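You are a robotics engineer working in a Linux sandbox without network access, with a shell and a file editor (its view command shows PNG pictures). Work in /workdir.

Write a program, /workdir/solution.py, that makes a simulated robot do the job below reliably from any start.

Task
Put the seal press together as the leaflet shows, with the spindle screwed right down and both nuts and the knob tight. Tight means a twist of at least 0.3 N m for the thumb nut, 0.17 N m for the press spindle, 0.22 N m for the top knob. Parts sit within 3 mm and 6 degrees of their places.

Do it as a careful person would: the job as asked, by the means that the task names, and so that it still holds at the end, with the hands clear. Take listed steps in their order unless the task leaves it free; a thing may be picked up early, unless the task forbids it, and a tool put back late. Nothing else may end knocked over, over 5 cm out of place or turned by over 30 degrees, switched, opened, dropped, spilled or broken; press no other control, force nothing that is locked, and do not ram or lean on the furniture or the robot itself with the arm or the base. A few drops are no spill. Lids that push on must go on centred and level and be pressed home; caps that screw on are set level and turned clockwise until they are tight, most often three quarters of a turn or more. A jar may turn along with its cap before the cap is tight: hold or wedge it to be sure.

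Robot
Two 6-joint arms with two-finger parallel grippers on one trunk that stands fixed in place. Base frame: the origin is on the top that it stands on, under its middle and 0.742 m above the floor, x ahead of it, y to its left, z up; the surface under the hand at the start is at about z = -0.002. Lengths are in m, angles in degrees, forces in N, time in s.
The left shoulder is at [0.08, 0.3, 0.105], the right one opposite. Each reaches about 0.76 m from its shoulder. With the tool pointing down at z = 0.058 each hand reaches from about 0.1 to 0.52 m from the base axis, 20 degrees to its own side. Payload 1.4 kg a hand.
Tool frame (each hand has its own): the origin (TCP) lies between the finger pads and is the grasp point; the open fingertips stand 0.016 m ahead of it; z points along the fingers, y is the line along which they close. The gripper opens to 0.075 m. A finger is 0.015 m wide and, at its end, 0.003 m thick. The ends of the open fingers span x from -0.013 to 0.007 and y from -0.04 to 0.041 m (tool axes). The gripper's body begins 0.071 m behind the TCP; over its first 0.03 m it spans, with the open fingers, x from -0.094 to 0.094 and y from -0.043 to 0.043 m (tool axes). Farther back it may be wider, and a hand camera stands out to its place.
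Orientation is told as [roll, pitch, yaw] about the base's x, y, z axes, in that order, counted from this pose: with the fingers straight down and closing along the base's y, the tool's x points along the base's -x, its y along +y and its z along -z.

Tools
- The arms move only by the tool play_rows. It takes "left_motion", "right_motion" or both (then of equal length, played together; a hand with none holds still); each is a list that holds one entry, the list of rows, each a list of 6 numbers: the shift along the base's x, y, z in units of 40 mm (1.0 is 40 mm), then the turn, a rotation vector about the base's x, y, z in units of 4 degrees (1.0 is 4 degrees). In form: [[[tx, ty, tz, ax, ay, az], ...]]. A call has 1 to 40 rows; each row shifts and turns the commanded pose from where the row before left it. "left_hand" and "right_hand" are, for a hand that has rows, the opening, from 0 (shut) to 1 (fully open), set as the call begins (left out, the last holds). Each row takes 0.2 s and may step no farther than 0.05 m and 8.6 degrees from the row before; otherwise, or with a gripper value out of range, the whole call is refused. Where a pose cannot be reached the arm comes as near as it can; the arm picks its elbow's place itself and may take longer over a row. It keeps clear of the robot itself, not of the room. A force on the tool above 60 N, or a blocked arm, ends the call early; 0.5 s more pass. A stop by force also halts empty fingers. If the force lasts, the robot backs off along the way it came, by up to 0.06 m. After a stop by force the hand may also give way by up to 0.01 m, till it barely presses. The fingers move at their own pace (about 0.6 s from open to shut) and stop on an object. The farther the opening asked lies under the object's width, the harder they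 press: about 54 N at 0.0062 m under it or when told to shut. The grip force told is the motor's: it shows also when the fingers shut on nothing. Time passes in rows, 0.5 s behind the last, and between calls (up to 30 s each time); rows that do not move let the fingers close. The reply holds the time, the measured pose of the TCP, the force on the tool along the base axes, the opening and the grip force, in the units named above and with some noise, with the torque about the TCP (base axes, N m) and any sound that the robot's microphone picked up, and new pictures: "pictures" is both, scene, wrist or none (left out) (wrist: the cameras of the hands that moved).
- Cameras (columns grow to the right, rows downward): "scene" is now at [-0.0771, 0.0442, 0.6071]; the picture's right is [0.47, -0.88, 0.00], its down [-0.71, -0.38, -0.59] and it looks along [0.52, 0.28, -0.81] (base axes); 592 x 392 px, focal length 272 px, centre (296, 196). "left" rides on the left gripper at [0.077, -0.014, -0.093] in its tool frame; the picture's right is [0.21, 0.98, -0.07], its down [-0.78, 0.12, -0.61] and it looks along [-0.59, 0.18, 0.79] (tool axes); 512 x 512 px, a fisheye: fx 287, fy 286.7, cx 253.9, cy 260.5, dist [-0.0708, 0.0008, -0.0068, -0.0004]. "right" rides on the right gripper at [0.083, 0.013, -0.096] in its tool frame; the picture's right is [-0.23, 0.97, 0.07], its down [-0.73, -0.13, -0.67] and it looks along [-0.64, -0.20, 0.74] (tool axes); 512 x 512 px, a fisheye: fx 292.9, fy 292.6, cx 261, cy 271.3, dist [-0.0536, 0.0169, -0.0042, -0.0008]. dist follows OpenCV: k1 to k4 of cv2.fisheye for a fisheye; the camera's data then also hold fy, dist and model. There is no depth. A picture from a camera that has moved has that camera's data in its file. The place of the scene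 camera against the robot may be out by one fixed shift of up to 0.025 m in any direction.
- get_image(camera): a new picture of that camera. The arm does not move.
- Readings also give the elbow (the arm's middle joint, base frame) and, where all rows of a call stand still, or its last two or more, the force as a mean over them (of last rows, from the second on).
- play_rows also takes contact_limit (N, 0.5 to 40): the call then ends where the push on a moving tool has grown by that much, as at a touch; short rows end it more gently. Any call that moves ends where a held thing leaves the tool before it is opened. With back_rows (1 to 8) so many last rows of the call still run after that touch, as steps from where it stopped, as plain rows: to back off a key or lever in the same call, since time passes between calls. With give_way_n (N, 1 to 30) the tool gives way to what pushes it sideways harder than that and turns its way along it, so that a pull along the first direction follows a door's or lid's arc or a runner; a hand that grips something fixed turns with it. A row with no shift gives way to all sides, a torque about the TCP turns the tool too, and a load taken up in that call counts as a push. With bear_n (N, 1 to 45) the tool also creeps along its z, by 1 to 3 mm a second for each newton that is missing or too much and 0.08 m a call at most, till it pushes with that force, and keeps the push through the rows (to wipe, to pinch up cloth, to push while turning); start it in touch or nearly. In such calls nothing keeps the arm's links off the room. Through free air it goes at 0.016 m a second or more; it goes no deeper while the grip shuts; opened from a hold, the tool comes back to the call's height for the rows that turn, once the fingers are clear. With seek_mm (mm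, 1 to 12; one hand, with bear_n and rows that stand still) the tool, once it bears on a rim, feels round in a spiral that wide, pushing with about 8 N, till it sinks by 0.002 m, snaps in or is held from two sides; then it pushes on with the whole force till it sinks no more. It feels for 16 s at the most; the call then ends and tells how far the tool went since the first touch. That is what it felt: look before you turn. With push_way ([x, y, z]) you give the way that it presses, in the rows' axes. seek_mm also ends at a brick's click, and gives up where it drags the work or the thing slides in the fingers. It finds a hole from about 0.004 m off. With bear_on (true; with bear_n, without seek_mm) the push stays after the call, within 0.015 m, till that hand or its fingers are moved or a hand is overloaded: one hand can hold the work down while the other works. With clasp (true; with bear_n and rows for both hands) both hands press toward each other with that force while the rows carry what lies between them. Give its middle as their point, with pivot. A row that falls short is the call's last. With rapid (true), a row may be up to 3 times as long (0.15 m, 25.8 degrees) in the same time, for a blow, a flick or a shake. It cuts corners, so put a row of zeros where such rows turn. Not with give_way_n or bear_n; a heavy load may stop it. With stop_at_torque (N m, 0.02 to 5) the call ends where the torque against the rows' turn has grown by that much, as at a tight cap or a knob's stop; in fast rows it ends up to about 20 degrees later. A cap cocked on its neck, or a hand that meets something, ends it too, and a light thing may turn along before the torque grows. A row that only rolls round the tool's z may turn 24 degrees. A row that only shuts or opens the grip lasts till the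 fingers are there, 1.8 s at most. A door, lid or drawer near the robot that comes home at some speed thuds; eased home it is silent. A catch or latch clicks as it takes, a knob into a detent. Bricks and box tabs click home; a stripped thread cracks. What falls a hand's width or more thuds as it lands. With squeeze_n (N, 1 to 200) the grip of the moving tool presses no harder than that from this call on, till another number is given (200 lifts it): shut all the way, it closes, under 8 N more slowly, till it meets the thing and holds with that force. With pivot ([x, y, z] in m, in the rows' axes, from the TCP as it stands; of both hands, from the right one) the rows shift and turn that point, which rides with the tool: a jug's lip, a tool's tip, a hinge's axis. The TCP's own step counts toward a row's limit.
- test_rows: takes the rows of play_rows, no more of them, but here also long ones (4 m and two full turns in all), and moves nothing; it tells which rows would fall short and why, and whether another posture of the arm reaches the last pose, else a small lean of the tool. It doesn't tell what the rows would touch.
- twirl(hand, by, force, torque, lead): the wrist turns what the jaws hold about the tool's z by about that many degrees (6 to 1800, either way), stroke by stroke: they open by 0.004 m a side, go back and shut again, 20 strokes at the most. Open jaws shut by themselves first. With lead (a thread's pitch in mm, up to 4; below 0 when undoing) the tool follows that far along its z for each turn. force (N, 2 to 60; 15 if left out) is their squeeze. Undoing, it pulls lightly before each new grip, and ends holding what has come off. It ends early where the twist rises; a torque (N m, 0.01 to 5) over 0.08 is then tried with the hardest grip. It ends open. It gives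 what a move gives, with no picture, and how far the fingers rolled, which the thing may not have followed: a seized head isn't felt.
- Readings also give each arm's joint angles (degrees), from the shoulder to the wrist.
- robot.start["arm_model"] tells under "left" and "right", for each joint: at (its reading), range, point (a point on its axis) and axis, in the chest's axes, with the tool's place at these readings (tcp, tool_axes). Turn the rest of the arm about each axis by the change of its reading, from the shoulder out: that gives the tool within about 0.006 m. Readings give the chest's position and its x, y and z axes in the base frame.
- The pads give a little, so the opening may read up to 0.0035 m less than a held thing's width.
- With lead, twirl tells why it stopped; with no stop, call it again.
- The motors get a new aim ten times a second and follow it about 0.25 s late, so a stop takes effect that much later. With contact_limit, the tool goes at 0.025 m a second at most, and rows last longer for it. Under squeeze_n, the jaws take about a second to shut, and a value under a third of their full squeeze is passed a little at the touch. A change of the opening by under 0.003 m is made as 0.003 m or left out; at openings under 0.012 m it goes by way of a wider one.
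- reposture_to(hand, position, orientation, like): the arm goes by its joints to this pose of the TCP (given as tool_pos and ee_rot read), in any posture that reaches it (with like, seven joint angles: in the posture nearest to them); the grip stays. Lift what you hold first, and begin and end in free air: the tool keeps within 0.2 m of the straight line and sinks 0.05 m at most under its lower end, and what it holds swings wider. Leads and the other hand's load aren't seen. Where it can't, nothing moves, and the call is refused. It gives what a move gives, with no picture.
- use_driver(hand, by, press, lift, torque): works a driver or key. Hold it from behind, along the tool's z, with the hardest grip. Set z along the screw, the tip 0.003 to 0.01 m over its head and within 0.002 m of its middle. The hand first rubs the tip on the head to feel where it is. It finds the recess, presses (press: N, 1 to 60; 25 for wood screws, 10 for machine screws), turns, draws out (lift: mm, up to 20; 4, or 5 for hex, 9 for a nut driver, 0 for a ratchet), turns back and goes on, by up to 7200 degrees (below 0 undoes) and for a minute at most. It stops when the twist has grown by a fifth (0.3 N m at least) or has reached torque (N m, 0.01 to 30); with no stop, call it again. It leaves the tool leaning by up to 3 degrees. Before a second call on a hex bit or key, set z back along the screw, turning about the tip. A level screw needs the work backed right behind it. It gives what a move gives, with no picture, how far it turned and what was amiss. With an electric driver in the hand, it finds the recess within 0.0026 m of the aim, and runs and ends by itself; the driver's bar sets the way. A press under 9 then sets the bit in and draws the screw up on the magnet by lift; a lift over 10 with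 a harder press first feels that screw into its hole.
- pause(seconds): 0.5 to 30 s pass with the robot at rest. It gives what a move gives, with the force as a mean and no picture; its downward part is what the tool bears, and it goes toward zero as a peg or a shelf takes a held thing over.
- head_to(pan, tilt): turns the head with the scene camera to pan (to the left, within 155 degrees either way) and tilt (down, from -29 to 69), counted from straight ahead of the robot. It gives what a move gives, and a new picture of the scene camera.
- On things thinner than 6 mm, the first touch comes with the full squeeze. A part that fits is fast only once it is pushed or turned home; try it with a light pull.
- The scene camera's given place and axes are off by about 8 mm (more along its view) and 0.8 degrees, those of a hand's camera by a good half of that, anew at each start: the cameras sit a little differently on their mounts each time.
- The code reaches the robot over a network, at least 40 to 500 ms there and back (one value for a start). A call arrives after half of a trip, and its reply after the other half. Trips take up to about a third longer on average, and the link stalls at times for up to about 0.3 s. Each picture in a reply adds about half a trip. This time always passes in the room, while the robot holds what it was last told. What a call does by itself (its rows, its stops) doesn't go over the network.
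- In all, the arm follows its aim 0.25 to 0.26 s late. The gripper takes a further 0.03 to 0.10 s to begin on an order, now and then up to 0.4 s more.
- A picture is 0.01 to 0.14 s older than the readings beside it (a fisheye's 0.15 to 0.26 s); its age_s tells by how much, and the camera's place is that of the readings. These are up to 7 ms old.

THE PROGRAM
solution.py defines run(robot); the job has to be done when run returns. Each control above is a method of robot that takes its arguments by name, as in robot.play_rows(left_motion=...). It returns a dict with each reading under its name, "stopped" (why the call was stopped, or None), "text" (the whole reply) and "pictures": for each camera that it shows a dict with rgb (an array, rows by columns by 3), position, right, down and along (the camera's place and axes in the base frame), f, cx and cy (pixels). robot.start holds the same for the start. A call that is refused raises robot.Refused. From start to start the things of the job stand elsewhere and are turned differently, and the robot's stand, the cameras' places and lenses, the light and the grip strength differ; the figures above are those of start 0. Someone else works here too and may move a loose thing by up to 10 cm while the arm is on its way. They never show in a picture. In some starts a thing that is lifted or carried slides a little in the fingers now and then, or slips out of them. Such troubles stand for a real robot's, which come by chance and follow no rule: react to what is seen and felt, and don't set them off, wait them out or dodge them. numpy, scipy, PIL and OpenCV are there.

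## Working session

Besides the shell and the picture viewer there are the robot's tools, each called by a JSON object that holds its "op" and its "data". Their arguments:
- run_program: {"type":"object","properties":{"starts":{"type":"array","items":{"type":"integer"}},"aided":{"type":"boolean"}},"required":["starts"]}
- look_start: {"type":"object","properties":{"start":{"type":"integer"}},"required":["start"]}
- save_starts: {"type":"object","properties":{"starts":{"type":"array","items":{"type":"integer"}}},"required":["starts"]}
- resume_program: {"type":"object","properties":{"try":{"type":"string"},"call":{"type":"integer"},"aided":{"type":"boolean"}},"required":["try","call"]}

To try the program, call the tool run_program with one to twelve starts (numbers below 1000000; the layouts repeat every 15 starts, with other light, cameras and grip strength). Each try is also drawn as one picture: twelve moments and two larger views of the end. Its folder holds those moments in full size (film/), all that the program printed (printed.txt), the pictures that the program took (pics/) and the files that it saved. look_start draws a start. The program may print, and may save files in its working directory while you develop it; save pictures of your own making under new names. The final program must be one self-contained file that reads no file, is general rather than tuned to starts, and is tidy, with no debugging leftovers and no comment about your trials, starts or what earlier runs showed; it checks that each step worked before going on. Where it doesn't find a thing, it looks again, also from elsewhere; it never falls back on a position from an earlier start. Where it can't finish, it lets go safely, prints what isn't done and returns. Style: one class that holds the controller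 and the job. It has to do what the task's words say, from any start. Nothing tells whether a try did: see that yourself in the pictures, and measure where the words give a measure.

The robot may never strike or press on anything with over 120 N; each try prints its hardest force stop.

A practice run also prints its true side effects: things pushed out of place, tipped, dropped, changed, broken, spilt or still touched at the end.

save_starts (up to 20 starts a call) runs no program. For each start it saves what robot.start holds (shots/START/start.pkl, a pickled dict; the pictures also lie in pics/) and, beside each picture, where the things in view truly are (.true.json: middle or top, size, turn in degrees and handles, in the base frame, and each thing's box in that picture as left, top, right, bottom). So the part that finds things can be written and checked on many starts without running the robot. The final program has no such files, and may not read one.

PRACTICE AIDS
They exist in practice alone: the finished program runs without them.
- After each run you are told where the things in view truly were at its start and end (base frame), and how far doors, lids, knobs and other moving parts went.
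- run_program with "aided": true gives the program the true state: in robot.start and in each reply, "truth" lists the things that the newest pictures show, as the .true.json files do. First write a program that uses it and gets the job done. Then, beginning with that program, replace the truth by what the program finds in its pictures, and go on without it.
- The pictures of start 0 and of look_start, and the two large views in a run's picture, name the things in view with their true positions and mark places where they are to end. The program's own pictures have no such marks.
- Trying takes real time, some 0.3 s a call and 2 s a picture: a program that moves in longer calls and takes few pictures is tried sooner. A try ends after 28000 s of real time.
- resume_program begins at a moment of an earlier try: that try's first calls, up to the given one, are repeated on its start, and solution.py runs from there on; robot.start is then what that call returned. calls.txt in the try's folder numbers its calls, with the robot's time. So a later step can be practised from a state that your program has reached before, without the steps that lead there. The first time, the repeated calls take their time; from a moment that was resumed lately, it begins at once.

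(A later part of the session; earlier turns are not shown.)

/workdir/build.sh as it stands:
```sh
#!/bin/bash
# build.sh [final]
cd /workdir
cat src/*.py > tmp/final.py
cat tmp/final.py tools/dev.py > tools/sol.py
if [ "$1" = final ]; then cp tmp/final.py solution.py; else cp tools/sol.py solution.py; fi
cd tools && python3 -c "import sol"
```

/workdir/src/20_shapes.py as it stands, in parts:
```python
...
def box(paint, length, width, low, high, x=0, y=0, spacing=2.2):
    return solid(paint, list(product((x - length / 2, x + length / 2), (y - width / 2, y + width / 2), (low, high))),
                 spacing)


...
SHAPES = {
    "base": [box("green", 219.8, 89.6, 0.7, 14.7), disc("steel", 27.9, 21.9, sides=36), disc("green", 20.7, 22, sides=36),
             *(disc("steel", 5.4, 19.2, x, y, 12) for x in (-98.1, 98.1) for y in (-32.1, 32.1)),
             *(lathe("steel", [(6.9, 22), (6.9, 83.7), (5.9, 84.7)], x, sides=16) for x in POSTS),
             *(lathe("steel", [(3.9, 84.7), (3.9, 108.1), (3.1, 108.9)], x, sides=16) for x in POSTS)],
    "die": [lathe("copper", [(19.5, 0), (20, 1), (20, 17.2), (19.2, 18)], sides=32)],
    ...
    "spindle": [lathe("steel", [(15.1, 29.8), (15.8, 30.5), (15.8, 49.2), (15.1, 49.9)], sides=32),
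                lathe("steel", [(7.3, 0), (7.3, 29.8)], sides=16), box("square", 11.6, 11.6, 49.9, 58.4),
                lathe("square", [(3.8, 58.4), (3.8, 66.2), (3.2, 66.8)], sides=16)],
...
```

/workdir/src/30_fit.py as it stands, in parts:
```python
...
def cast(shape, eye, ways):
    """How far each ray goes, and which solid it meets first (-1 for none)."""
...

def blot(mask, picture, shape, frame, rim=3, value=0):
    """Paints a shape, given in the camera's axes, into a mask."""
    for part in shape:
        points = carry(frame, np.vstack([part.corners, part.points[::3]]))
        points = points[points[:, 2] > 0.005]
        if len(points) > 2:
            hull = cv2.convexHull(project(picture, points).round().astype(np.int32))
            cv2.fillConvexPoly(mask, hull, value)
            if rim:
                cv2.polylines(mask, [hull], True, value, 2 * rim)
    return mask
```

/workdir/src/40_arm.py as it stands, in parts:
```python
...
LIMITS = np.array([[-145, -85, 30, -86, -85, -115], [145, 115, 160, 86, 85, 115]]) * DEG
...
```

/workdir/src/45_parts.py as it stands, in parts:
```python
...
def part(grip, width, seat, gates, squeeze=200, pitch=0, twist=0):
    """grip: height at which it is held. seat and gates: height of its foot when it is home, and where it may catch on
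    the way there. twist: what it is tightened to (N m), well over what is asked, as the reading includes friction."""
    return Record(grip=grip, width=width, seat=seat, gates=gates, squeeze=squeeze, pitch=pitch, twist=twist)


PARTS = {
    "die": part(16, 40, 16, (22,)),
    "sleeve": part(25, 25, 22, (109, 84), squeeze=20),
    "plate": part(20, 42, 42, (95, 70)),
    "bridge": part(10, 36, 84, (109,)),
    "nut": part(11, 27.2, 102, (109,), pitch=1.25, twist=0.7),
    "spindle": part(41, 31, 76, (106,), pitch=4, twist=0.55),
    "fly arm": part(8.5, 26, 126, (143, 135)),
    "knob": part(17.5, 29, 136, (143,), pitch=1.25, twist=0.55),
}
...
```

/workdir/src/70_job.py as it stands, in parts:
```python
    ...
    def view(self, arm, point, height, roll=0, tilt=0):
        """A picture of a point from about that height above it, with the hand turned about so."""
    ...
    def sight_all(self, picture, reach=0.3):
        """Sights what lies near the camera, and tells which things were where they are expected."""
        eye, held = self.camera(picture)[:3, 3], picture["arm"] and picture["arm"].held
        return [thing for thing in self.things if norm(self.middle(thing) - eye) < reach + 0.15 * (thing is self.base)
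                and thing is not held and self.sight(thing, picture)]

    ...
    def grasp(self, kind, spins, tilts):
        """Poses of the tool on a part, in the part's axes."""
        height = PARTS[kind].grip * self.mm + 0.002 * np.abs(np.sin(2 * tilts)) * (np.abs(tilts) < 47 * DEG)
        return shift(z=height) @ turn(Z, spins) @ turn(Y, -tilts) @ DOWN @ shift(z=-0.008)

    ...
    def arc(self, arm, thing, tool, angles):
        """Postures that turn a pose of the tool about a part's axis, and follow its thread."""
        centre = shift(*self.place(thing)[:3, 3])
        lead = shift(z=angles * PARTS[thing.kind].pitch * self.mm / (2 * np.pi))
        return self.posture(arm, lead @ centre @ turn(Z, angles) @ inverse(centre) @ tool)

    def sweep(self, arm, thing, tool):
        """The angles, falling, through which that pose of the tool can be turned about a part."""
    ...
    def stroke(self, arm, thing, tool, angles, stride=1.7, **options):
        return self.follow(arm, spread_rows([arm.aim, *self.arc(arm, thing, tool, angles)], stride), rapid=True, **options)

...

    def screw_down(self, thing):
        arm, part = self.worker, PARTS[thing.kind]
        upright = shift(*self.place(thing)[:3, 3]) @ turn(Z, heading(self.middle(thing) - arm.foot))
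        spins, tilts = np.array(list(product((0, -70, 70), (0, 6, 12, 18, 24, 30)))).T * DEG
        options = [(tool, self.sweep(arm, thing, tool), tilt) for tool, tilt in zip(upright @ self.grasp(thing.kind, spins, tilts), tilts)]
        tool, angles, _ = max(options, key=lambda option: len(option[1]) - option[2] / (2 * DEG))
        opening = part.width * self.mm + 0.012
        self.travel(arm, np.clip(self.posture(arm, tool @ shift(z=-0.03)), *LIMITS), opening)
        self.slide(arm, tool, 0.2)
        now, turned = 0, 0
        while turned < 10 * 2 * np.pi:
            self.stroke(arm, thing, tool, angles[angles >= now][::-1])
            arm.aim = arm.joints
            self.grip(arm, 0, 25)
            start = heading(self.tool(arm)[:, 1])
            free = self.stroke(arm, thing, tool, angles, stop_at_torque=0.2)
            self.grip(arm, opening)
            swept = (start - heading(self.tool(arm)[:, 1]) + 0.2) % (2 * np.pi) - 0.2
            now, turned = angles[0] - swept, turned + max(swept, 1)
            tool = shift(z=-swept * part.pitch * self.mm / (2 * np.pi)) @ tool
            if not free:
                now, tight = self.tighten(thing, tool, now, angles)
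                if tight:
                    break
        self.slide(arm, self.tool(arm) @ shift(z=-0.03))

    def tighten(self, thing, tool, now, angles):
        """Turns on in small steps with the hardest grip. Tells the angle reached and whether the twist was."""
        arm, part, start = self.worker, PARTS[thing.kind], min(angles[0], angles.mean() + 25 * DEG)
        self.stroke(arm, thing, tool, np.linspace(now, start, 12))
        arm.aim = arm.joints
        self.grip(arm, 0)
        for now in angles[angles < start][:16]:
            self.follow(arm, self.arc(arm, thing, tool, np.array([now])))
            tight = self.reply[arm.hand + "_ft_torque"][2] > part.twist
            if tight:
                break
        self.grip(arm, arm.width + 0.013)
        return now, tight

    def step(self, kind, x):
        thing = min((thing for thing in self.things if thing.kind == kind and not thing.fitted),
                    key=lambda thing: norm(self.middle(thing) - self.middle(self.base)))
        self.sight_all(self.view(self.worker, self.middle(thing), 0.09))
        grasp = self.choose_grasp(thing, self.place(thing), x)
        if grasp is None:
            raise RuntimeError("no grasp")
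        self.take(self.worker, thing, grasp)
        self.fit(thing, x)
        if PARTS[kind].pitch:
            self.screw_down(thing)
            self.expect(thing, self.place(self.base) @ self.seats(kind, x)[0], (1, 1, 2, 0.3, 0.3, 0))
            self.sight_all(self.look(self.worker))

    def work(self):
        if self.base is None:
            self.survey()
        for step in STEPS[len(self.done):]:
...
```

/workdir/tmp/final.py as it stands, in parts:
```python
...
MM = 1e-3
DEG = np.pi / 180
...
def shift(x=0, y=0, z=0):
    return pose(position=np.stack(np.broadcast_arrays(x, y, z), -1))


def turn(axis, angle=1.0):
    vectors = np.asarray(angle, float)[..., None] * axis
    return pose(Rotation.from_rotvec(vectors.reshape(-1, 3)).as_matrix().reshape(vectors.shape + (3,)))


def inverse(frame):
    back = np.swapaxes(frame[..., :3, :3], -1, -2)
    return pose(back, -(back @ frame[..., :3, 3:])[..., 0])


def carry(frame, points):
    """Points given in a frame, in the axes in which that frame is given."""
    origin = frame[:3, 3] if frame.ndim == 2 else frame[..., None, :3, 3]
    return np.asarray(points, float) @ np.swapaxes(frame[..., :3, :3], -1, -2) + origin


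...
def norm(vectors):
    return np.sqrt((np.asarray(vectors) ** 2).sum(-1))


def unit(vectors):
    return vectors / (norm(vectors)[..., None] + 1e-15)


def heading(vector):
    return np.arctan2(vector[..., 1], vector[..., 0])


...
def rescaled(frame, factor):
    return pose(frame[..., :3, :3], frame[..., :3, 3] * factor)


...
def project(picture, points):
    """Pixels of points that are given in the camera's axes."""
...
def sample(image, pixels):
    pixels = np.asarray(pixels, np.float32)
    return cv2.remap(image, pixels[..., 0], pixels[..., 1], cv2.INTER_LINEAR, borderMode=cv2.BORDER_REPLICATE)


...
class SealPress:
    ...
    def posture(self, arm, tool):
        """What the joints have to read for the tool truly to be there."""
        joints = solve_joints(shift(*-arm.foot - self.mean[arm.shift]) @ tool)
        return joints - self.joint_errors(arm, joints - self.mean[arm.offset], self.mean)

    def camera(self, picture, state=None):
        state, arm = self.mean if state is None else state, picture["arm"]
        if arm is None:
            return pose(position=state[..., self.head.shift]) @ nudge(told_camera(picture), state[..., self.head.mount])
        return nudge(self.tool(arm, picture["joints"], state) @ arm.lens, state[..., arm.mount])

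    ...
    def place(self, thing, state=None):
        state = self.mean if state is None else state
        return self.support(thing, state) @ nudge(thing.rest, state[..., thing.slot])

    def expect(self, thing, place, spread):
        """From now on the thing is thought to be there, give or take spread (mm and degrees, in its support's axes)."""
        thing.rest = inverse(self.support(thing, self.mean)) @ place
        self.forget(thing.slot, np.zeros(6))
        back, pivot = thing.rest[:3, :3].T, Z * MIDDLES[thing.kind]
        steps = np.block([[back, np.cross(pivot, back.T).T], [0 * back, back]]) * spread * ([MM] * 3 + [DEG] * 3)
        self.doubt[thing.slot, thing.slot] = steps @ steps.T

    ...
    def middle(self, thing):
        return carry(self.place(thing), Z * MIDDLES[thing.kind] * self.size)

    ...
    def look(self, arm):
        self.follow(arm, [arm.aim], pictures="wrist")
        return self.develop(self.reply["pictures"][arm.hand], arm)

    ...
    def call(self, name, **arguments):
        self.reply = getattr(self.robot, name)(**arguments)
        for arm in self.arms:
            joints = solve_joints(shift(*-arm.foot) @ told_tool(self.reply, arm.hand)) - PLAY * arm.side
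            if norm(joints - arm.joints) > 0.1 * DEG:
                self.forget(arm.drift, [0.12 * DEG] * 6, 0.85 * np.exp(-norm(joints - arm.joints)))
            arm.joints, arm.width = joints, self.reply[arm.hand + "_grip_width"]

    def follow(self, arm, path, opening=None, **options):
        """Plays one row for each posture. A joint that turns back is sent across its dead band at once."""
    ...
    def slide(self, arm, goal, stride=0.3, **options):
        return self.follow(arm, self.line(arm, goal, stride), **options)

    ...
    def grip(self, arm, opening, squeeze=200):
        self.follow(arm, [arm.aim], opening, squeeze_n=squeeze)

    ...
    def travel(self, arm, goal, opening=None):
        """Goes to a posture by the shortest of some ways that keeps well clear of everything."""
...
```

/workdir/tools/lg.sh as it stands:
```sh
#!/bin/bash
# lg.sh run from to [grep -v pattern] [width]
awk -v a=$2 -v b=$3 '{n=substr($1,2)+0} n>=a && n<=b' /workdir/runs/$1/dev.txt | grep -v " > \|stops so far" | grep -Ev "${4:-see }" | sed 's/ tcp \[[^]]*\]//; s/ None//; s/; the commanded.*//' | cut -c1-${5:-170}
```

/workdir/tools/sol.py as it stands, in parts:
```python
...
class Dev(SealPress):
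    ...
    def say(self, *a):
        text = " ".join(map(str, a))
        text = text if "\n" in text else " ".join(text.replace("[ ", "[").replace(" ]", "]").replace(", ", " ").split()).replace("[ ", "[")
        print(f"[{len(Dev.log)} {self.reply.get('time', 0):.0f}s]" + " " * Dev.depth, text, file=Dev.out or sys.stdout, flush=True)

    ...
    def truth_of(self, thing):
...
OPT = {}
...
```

```bash
cd /workdir && python3 - <<'E'
p='src/30_fit.py';s=open(p).read()
a=s.index("def blot(")
s=s[:a]+'''def square_vote(picture, frame):
    """A complex number whose angle is four times the turn of the spindle's square against that frame."""
    tone, square, vote = np.sqrt(picture["light"]), SHAPES["spindle"][2], 0
    for spin in np.arange(30) * 3 * DEG:
        turned = frame @ turn(Z, spin)
        eye = inverse(turned)[:3, 3]
        seen = cast(SHAPES["spindle"], eye, unit(square.points - eye))[0] > norm(square.points - eye) - 0.5 * MM
        pixels, ahead = project(picture, carry(turned, [square.points[seen], (square.points + square.runs)[seen]]))
        along = unit(ahead - pixels)[:, None]
        line = pixels[:, None] + np.arange(-2, 3)[:, None] * along[..., ::-1] * [1, -1]
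        before, after = sample(tone, line - along), sample(tone, line + along)
        sharpness = norm(np.diff(before + after, axis=1)).max(1) - norm(after - before).max(1)
        vote += max(sharpness.mean(), 0) ** 2 * np.exp(4j * spin)
    return vote


'''+s[a:]
open(p,'w').write(s)
p='src/20_shapes.py';s=open(p).read()
s=s.replace('box("square", 11.6, 11.6,','box("square", 11.3, 11.3,')
open(p,'w').write(s)
p='src/45_parts.py';s=open(p).read()
s=s.replace('pitch=1.25, twist=0.7)','pitch=1.25, twist=0.3)').replace('pitch=4, twist=0.55)','pitch=2, twist=0.17)').replace('pitch=1.25, twist=0.55)','pitch=1.25, twist=0.22)')
s=s.replace("twist: what it is tightened to (N m), well over what is asked, as the reading includes friction.","twist: what counts as tight (N m).")
open(p,'w').write(s)
p='src/70_job.py';s=open(p).read()
a=s.index("    def screw_down(");b=s.index("    def step(")
s=s[:a]+'''    def screw_down(self, thing):
        """Turns a part that has caught its thread, stroke by stroke, till it is tight."""
        arm, part = self.worker, PARTS[thing.kind]
        upright = shift(*self.place(thing)[:3, 3]) @ turn(Z, heading(self.middle(thing) - arm.foot))
        spins, tilts = np.array(list(product((0, -70, 70), (0, 6, 12, 18, 24, 30)))).T * DEG
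        options = [(tool, self.sweep(arm, thing, tool), tilt) for tool, tilt in zip(upright @ self.grasp(thing.kind, spins, tilts), tilts)]
        tool, angles, _ = max(options, key=lambda option: len(option[1]) - option[2] / (2 * DEG))
        opening = part.width * self.mm + 0.012
        self.travel(arm, np.clip(self.posture(arm, tool @ shift(z=-0.03)), *LIMITS), opening)
        self.slide(arm, tool, 0.2)
        now, turned, drags, tight = 0, 0, [0.05], False
        while turned < 10 * 2 * np.pi and not tight:
            self.stroke(arm, thing, tool, angles[angles >= now][::-1])
            arm.aim = arm.joints
            self.grip(arm, 0, 25)
            start = heading(self.tool(arm)[:, 1])
            free = self.stroke(arm, thing, tool, angles, stop_at_torque=0.2)
            drags += [self.twist(arm)] * free
            self.grip(arm, opening)
            swept = (start - heading(self.tool(arm)[:, 1]) + 0.2) % (2 * np.pi) - 0.2
            now, turned = angles[0] - swept, turned + max(swept, 3)
            tool = shift(z=-swept * part.pitch * MM / (2 * np.pi)) @ tool
            if not free:
                now, tight = self.tighten(thing, tool, now, angles, np.median(drags) + part.twist)
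        self.slide(arm, self.tool(arm) @ shift(z=-0.03))

    def twist(self, arm):
        return self.reply[arm.hand + "_ft_torque"][2]

    def tighten(self, thing, tool, now, angles, needed):
        """Turns on in small steps with the hardest grip, till the twist is well over what is needed or the pads slip.
        Tells the angle reached and whether the part is tight."""
        arm, start, twists = self.worker, min(angles[0], angles.mean() + 25 * DEG), []
        self.stroke(arm, thing, tool, np.linspace(now, start, 12))
        arm.aim = arm.joints
        self.grip(arm, 0)
        for now in angles[angles < start][:14]:
            self.follow(arm, self.arc(arm, thing, tool, np.array([now])))
            twists.append(self.twist(arm) - needed)
            if np.count_nonzero(np.array(twists) > 0.25) > 1 or twists[-1] > 0.4:
                break
        self.grip(arm, arm.width + 0.013)
        return now, max(twists) > 0.08

    def find_square(self, spindle):
        """Learns how the square of the spindle has come to stand."""
        vote = 0
        for roll in (-60, -20, 20, 60):
            picture = self.view(self.worker, self.middle(spindle), 0.05, roll * DEG, 15 * DEG)
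            self.sight_all(picture)
            vote += square_vote(picture, rescaled(inverse(self.camera(picture)) @ self.place(spindle), 1 / self.size))
        self.expect(spindle, self.place(spindle) @ turn(Z, np.angle(vote) / 4), (0.3, 0.3, 0.5, 0.2, 0.2, 0))

'''+s[b:]
s=s.replace("angles * PARTS[thing.kind].pitch * self.mm /","angles * PARTS[thing.kind].pitch * MM /")
s=s.replace('''            self.sight_all(self.look(self.worker))

    def work''','''            self.sight_all(self.look(self.worker))
        if kind == "spindle":
            self.find_square(thing)

    def work''')
open(p,'w').write(s)
E
cat > tools/opt.py <<'E'
def experiment(job):
    sp=[t for t in job.things if t.kind=="spindle"][0]
    job.find_square(sp); job.say("square", heading(job.place(sp)[:,0])/DEG, job.truth_of(sp))
    job.work()
OPT.update(cheat=True, experiment=experiment, trace="take hover sink is_fast stir pass_gate push_home start_thread stroke tighten let_go")
E
./build.sh; head -2 runs/013_start5/calls.txt; tail -12 runs/013_start5/calls.txt
```

```text
1 2.8 s play_rows
2 5.1 s play_rows
505 1053.3 s play_rows
506 1054.4 s play_rows
507 1056.5 s play_rows
508 1057.6 s play_rows
509 1061.0 s play_rows
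510 1062.2 s play_rows
511 1067.0 s play_rows
512 1068.1 s play_rows
513 1071.7 s play_rows
514 1072.8 s play_rows
515 1077.4 s play_rows
516 1078.5 s play_rows
```

{"op": "resume_program", "data": {"try": "013_start5", "call": 506, "aided": true}}

```text
start 5: the program ran to its end; ended at 1345 s after 127 calls; force stops 0; side effects: none; picture: runs/014_start5/film.png
truly, at the start (base frame, m): counter die middle [0.387, -0.062, 0.003], turned 96.0 degrees; spring sleeve middle [0.611, -0.351, 0.011], turned 87.0 degrees; spring sleeve middle [0.348, 0.103, 0.011], turned 4.0 degrees; die plate middle [0.212, -0.172, 0.011], turned -55.0 degrees; press bridge middle [0.235, 0.207, 0.005], turned 44.0 degrees; fly arm middle [0.516, -0.134, 0.008], turned -43.0 degrees; thumb nut middle [0.408, -0.155, 0.002], turned -49.0 degrees; thumb nut middle [0.353, -0.292, 0.002], turned -6.0 degrees; press spindle middle [0.446, -0.263, 0.033], turned 62.0 degrees; top knob middle [0.239, 0.016, 0.008], turned 142.0 degrees; spindle block middle [0.446, -0.263, 0.012], turned -39.0 degrees; leaflet middle [0.54, 0.13, 0.121], turned -52.0 degrees
truly, at the end (base frame, m): counter die middle [0.31, -0.13, 0.019], turned 129.0 degrees; spring sleeve middle [0.271, -0.083, 0.033], turned 144.0 degrees; die plate middle [0.311, -0.131, 0.053], turned 129.0 degrees; press bridge middle [0.311, -0.131, 0.088], turned -52.0 degrees; fly arm middle [0.31, -0.13, 0.133], turned 94.0 degrees; thumb nut middle [0.349, -0.178, 0.103], turned -122.0 degrees; thumb nut middle [0.272, -0.083, 0.103], turned -26.0 degrees; press spindle middle [0.311, -0.131, 0.104], turned 4.0 degrees; top knob middle [0.311, -0.131, 0.144], turned 98.0 degrees; spindle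 block middle [0.447, -0.263, 0.012], turned -39.0 degrees; leaflet middle [0.54, 0.13, 0.121], turned -52.0 degrees
```

```bash
cd /workdir && tools/lg.sh 014_start5 0 400 "see |lower" 190 | head -90
```

```text
[0 1054s] resumed /workdir/runs/013_start5/mark_0079_square.pkl 0.00045825756949561224
[8 1072s] square 93.55926958495472 err [1.3 -0.4 2.7] true [0.311 -0.131 0.104] yaw 4.0 tilt 0
[8 1072s] === MARK flyarm cpu 2 wall 16
[8 1072s] k 0.9882 table [-2.74] base [311.58 -130.71 -2.74] 128.9
[8 1072s] right off [0.55 -0.31 -0.57 2.36 -1.17 -0.17] shift [11.52 -0.14 0.82] give [0.07 0.19 0.3 0.99] play [-0.09 -0.04 -0.04 0. 0. 0.01] mount [2. -1.14 0.1 0.08 -0.28 -0.02]
[22 1100s] < take w 25.4 F [-8.7 -2.3 -5.0] M [0.05 -0.18 0.03] part [-134.6 -162.1 26.7] tilt [0.8 -0.7] yaw -171.8 [0.515 -0.132 0.034] yaw -43.0 tilt 1
[29 1118s]  < hover w 25.4 F [4.2 3.9 -1.1] M [-0.01 -0.05 -0.03] part [-1.3 -0.7 147.5] tilt [-0. 0.2] yaw -35.3 [0.312 -0.131 0.153] yaw 93.0 tilt 1
[34 1124s]  < sink True w 25.4 F [3.3 4.6 -2.5] M [-0.03 -0.02 -0.05] part [-1.4 0.4 137.2] tilt [-0.1 0.1] yaw -35.2 [0.311 -0.131 0.143] yaw 94.0 tilt 1
[34 1124s] < pass_gate w 25.4 F [3.3 4.6 -2.5] M [-0.03 -0.02 -0.05] part [-1.4 0.4 137.2] tilt [-0.1 0.1] yaw -35.2 [0.311 -0.131 0.143] yaw 94.0 tilt 1
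[40 1134s]  < hover w 25.4 F [1.1 1.1 -3.9] M [-0.04 -0.02 -0.09] part [-0.5 0.5 139.5] tilt [-0.2 0.1] yaw -35.5 [0.31 -0.131 0.145] yaw 93.0 tilt 1
[45 1140s]  < sink True w 25.4 F [3.4 3.0 -2.5] M [-0.03 -0.02 -0.01] part [-0.5 0.1 130.1] tilt [-0. 0.1] yaw -35.0 [0.311 -0.13 0.135] yaw 94.0 tilt 0
[45 1140s] < pass_gate w 25.4 F [3.4 3.0 -2.5] M [-0.03 -0.02 -0.01] part [-0.5 0.1 130.1] tilt [-0. 0.1] yaw -35.0 [0.311 -0.13 0.135] yaw 94.0 tilt 0
[46 1141s]  < sink True w 25.4 F [3.5 1.5 -1.4] M [-0.03 -0.01 -0.04] part [-0. 0. 129.2] tilt [-0. 0.1] yaw -34.9 [0.311 -0.13 0.135] yaw 94.0 tilt 0
[48 1144s]  < sink False w 25.4 F [4.3 2.6 3.1] M [-0.04 0.01 -0.06] part [-0. -0.1 127.6] tilt [-0. 0.4] yaw -34.9 [0.31 -0.13 0.133] yaw 94.0 tilt 0
[48 1144s] < push_home w 25.4 F [4.3 2.6 3.1] M [-0.04 0.01 -0.06] part [-0. -0.1 127.6] tilt [-0. 0.4] yaw -34.9 [0.31 -0.13 0.133] yaw 94.0 tilt 0
[50 1147s] < let_go w 37.4 F [-2.1 -3.3 -2.6] M [0.09 0.03 -0.04]
[51 1148s] === MARK knob cpu 5 wall 110
[51 1148s] k 0.9885 table [-2.77] base [311.28 -130.58 -2.77] 128.95
[51 1148s] right off [0.56 -0.26 -0.57 2.41 -1.14 -0.2] shift [11.2 -0.17 0.62] give [0.06 0.17 0.32 0.91] play [-0.09 -0.03 -0.04 0. 0.01 0.02] mount [2.07 -1.17 0.09 0.06 -0.3 -0.03]
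[63 1168s] < take w 27.4 F [-0.6 0.3 -2.8] M [0.03 -0.01 0.05] part [159.1 -34.1 35.9] tilt [-0. -0.1] yaw 12.3 [0.238 0.012 0.042] yaw 141.0 tilt 0
[70 1182s]  < hover w 27.4 F [1.5 2.1 1.4] M [-0.06 -0.03 -0.06] part [-1.1 -0.4 146.8] tilt [0. 0.2] yaw 54.4 [0.311 -0.13 0.153] yaw -177.0 tilt 2
[73 1186s]  < sink False w 27.4 F [2.3 1.7 9.0] M [0.03 0.05 -0.06] part [-1.4 -0.2 144.9] tilt [0.1 0.7] yaw 54.4 [0.311 -0.131 0.152] yaw -177.0 tilt 1
[74 1192s]  < stroke True w 27.4 F [5.8 1.5 8.3] M [-0.34 0.63 0.07] part [-0.2 -0.3 143.8] tilt [0.3 0.5] yaw -119.7 [0.311 -0.131 0.151] yaw 8.0 tilt 0
[78 1197s]  < is_fast True w 27.4 F [4.2 2.8 3.3] M [-0.3 0.25 0.01] part [-1.7 -0.4 144.5] tilt [0.6 -0.3] yaw -120.5 [0.311 -0.131 0.151] yaw 8.0 tilt 0
[78 1197s] < start_thread w 27.4 F [4.2 2.8 3.3] M [-0.3 0.25 0.01] part [-1.7 -0.4 144.5] tilt [0.6 -0.3] yaw -120.5 [0.311 -0.131 0.151] yaw 8.0 tilt 0
[80 1200s] < let_go w 39.4 F [-2.9 -2.7 -1.8] M [-0.01 0.04 0.03]
[84 1212s] < stroke True w 39.4 F [1.9 2.1 1.9] M [0.01 0.06 -0.04] [0.311 -0.131 0.151] yaw 8.0 tilt 0
[86 1220s] < stroke True w 27.7 F [1.2 0.6 0.7] M [0.03 -0.34 0.06] [0.311 -0.131 0.15] yaw 131.0 tilt 0
[88 1226s] < stroke True w 40.6 F [1.1 2.1 1.9] M [-0.1 0.01 -0.02] [0.311 -0.131 0.15] yaw 130.0 tilt 0
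[90 1234s] < stroke True w 27.5 F [2.1 0.2 0.6] M [0.06 -0.06 0.05] [0.311 -0.131 0.149] yaw -109.0 tilt 0
[92 1241s] < stroke True w 40.5 F [1.6 2.5 1.8] M [0.05 0.05 -0.06] [0.311 -0.131 0.149] yaw -109.0 tilt 0
[94 1248s] < stroke True w 27.5 F [0.5 1.0 0.1] M [0.14 -0.53 0.06] [0.311 -0.131 0.148] yaw 13.0 tilt 0
[96 1255s] < stroke True w 40.5 F [1.5 2.7 1.5] M [-0.07 0.01 -0.04] [0.311 -0.131 0.148] yaw 12.0 tilt 0
[98 1264s] < stroke True w 27.7 F [2.9 1.5 1.3] M [-0.03 -0.06 0.07] [0.311 -0.131 0.148] yaw 133.0 tilt 0
[100 1270s] < stroke True w 40.6 F [2.0 1.7 1.9] M [-0.02 0.0 -0.07] [0.311 -0.131 0.148] yaw 133.0 tilt 0
[102 1277s] < stroke True w 27.7 F [1.0 1.2 1.1] M [0.08 -0.52 0.06] [0.311 -0.131 0.147] yaw -106.0 tilt 0
[104 1284s] < stroke True w 40.6 F [2.2 2.1 1.4] M [-0.05 -0.01 -0.07] [0.311 -0.131 0.147] yaw -107.0 tilt 0
[106 1291s] < stroke True w 27.4 F [1.4 0.5 0.2] M [0.11 -0.44 0.03] [0.311 -0.131 0.146] yaw 16.0 tilt 0
[108 1298s] < stroke True w 40.3 F [1.7 2.3 1.9] M [0.0 0.03 -0.04] [0.311 -0.131 0.146] yaw 15.0 tilt 0
[110 1304s] < stroke True w 27.5 F [-1.2 -1.5 1.1] M [0.16 -0.45 0.06] [0.311 -0.131 0.145] yaw 137.0 tilt 0
[112 1311s] < stroke True w 40.6 F [2.1 3.0 2.8] M [-0.04 0.0 -0.03] [0.311 -0.131 0.145] yaw 136.0 tilt 0
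[114 1319s] < stroke True w 27.7 F [1.5 -0.2 0.4] M [0.2 -0.45 0.07] [0.311 -0.131 0.144] yaw -101.0 tilt 0
[116 1326s] < stroke True w 40.6 F [2.2 3.2 1.8] M [-0.01 0.01 -0.02] [0.311 -0.131 0.144] yaw -102.0 tilt 0
[118 1332s]  STOPPED play_rows stopped in row 15 (right hand): the torque grew by the amount asked
[118 1332s] < stroke False w 27.7 F [-3.4 -1.5 -0.7] M [0.03 0.03 -0.3] [0.311 -0.131 0.144] yaw 111.0 tilt 0
[120 1335s]  < stroke True w 40.6 F [3.7 1.7 1.6] M [0.02 0.06 -0.07] [0.311 -0.131 0.144] yaw 112.0 tilt 0
[125 1342s] < tighten (0.1745,True) w 40.6 F [0.5 1.6 -1.3] M [-0.02 0.0 0.05] [0.311 -0.131 0.144] yaw 98.0 tilt 0
[127 1344s] === MARK end cpu 8 wall 367
```

View /workdir/runs/014_start5/film.png

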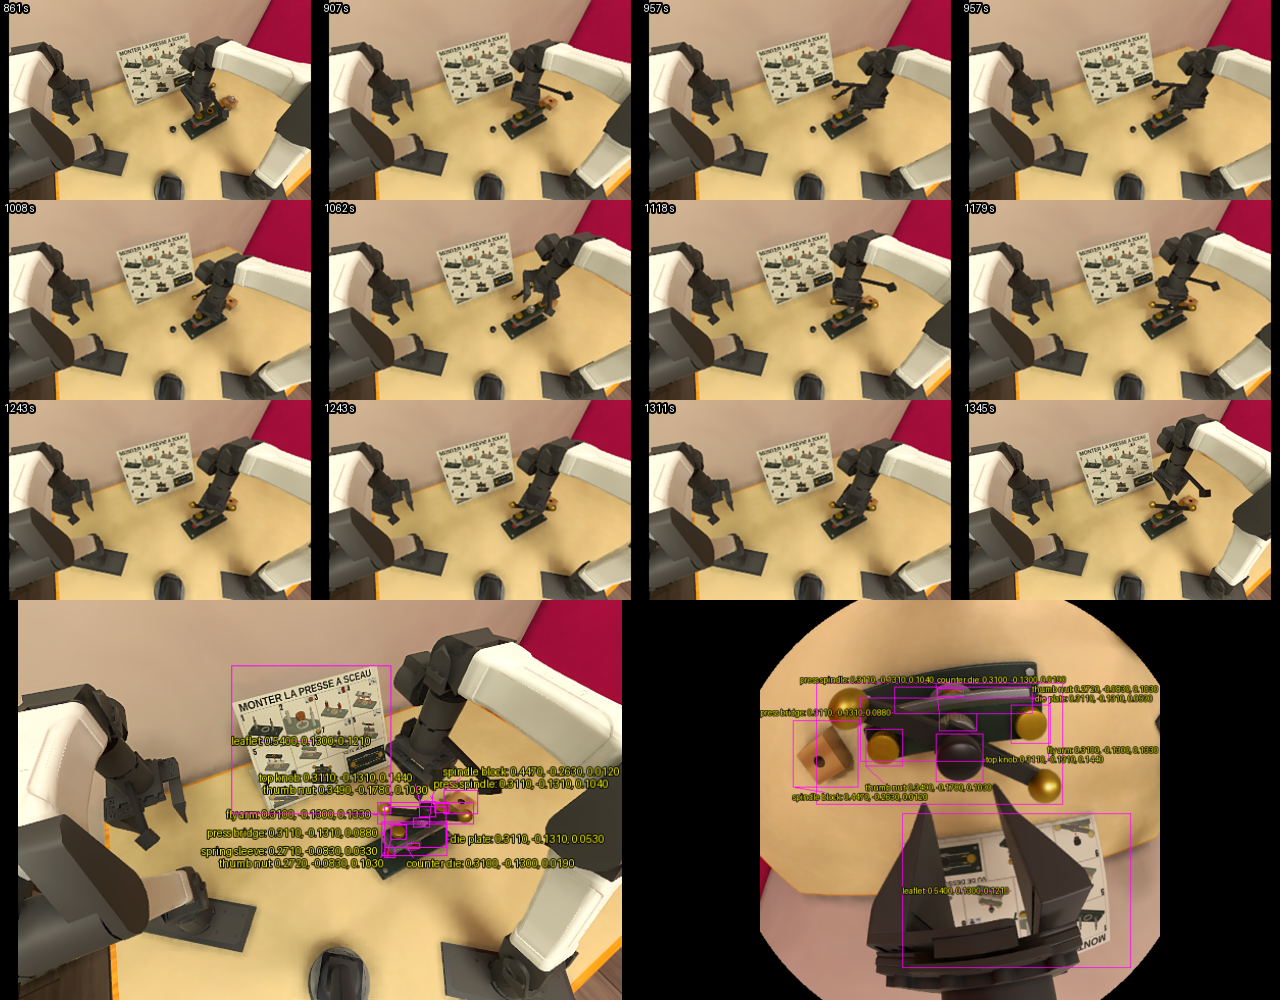

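```bash
cd /workdir
cat > tools/opt.py <<'E'
def experiment(job):
    for swing,pans in ((30,(-50,0,50)),(-20,(-45,45)),(75,(-45,45))):
        for a in job.arms:
            job.travel(a, np.array([np.sign(a.foot[1]) * swing, -35, 115, 84, 0, 0]) * DEG)
            job.look(a)
        for pan in pans:
            job.call("head_to", pan=pan, tilt=58)
OPT.update(cheat=True, experiment=experiment, trace="")
E
./build.sh
```

```text
(no output)
```

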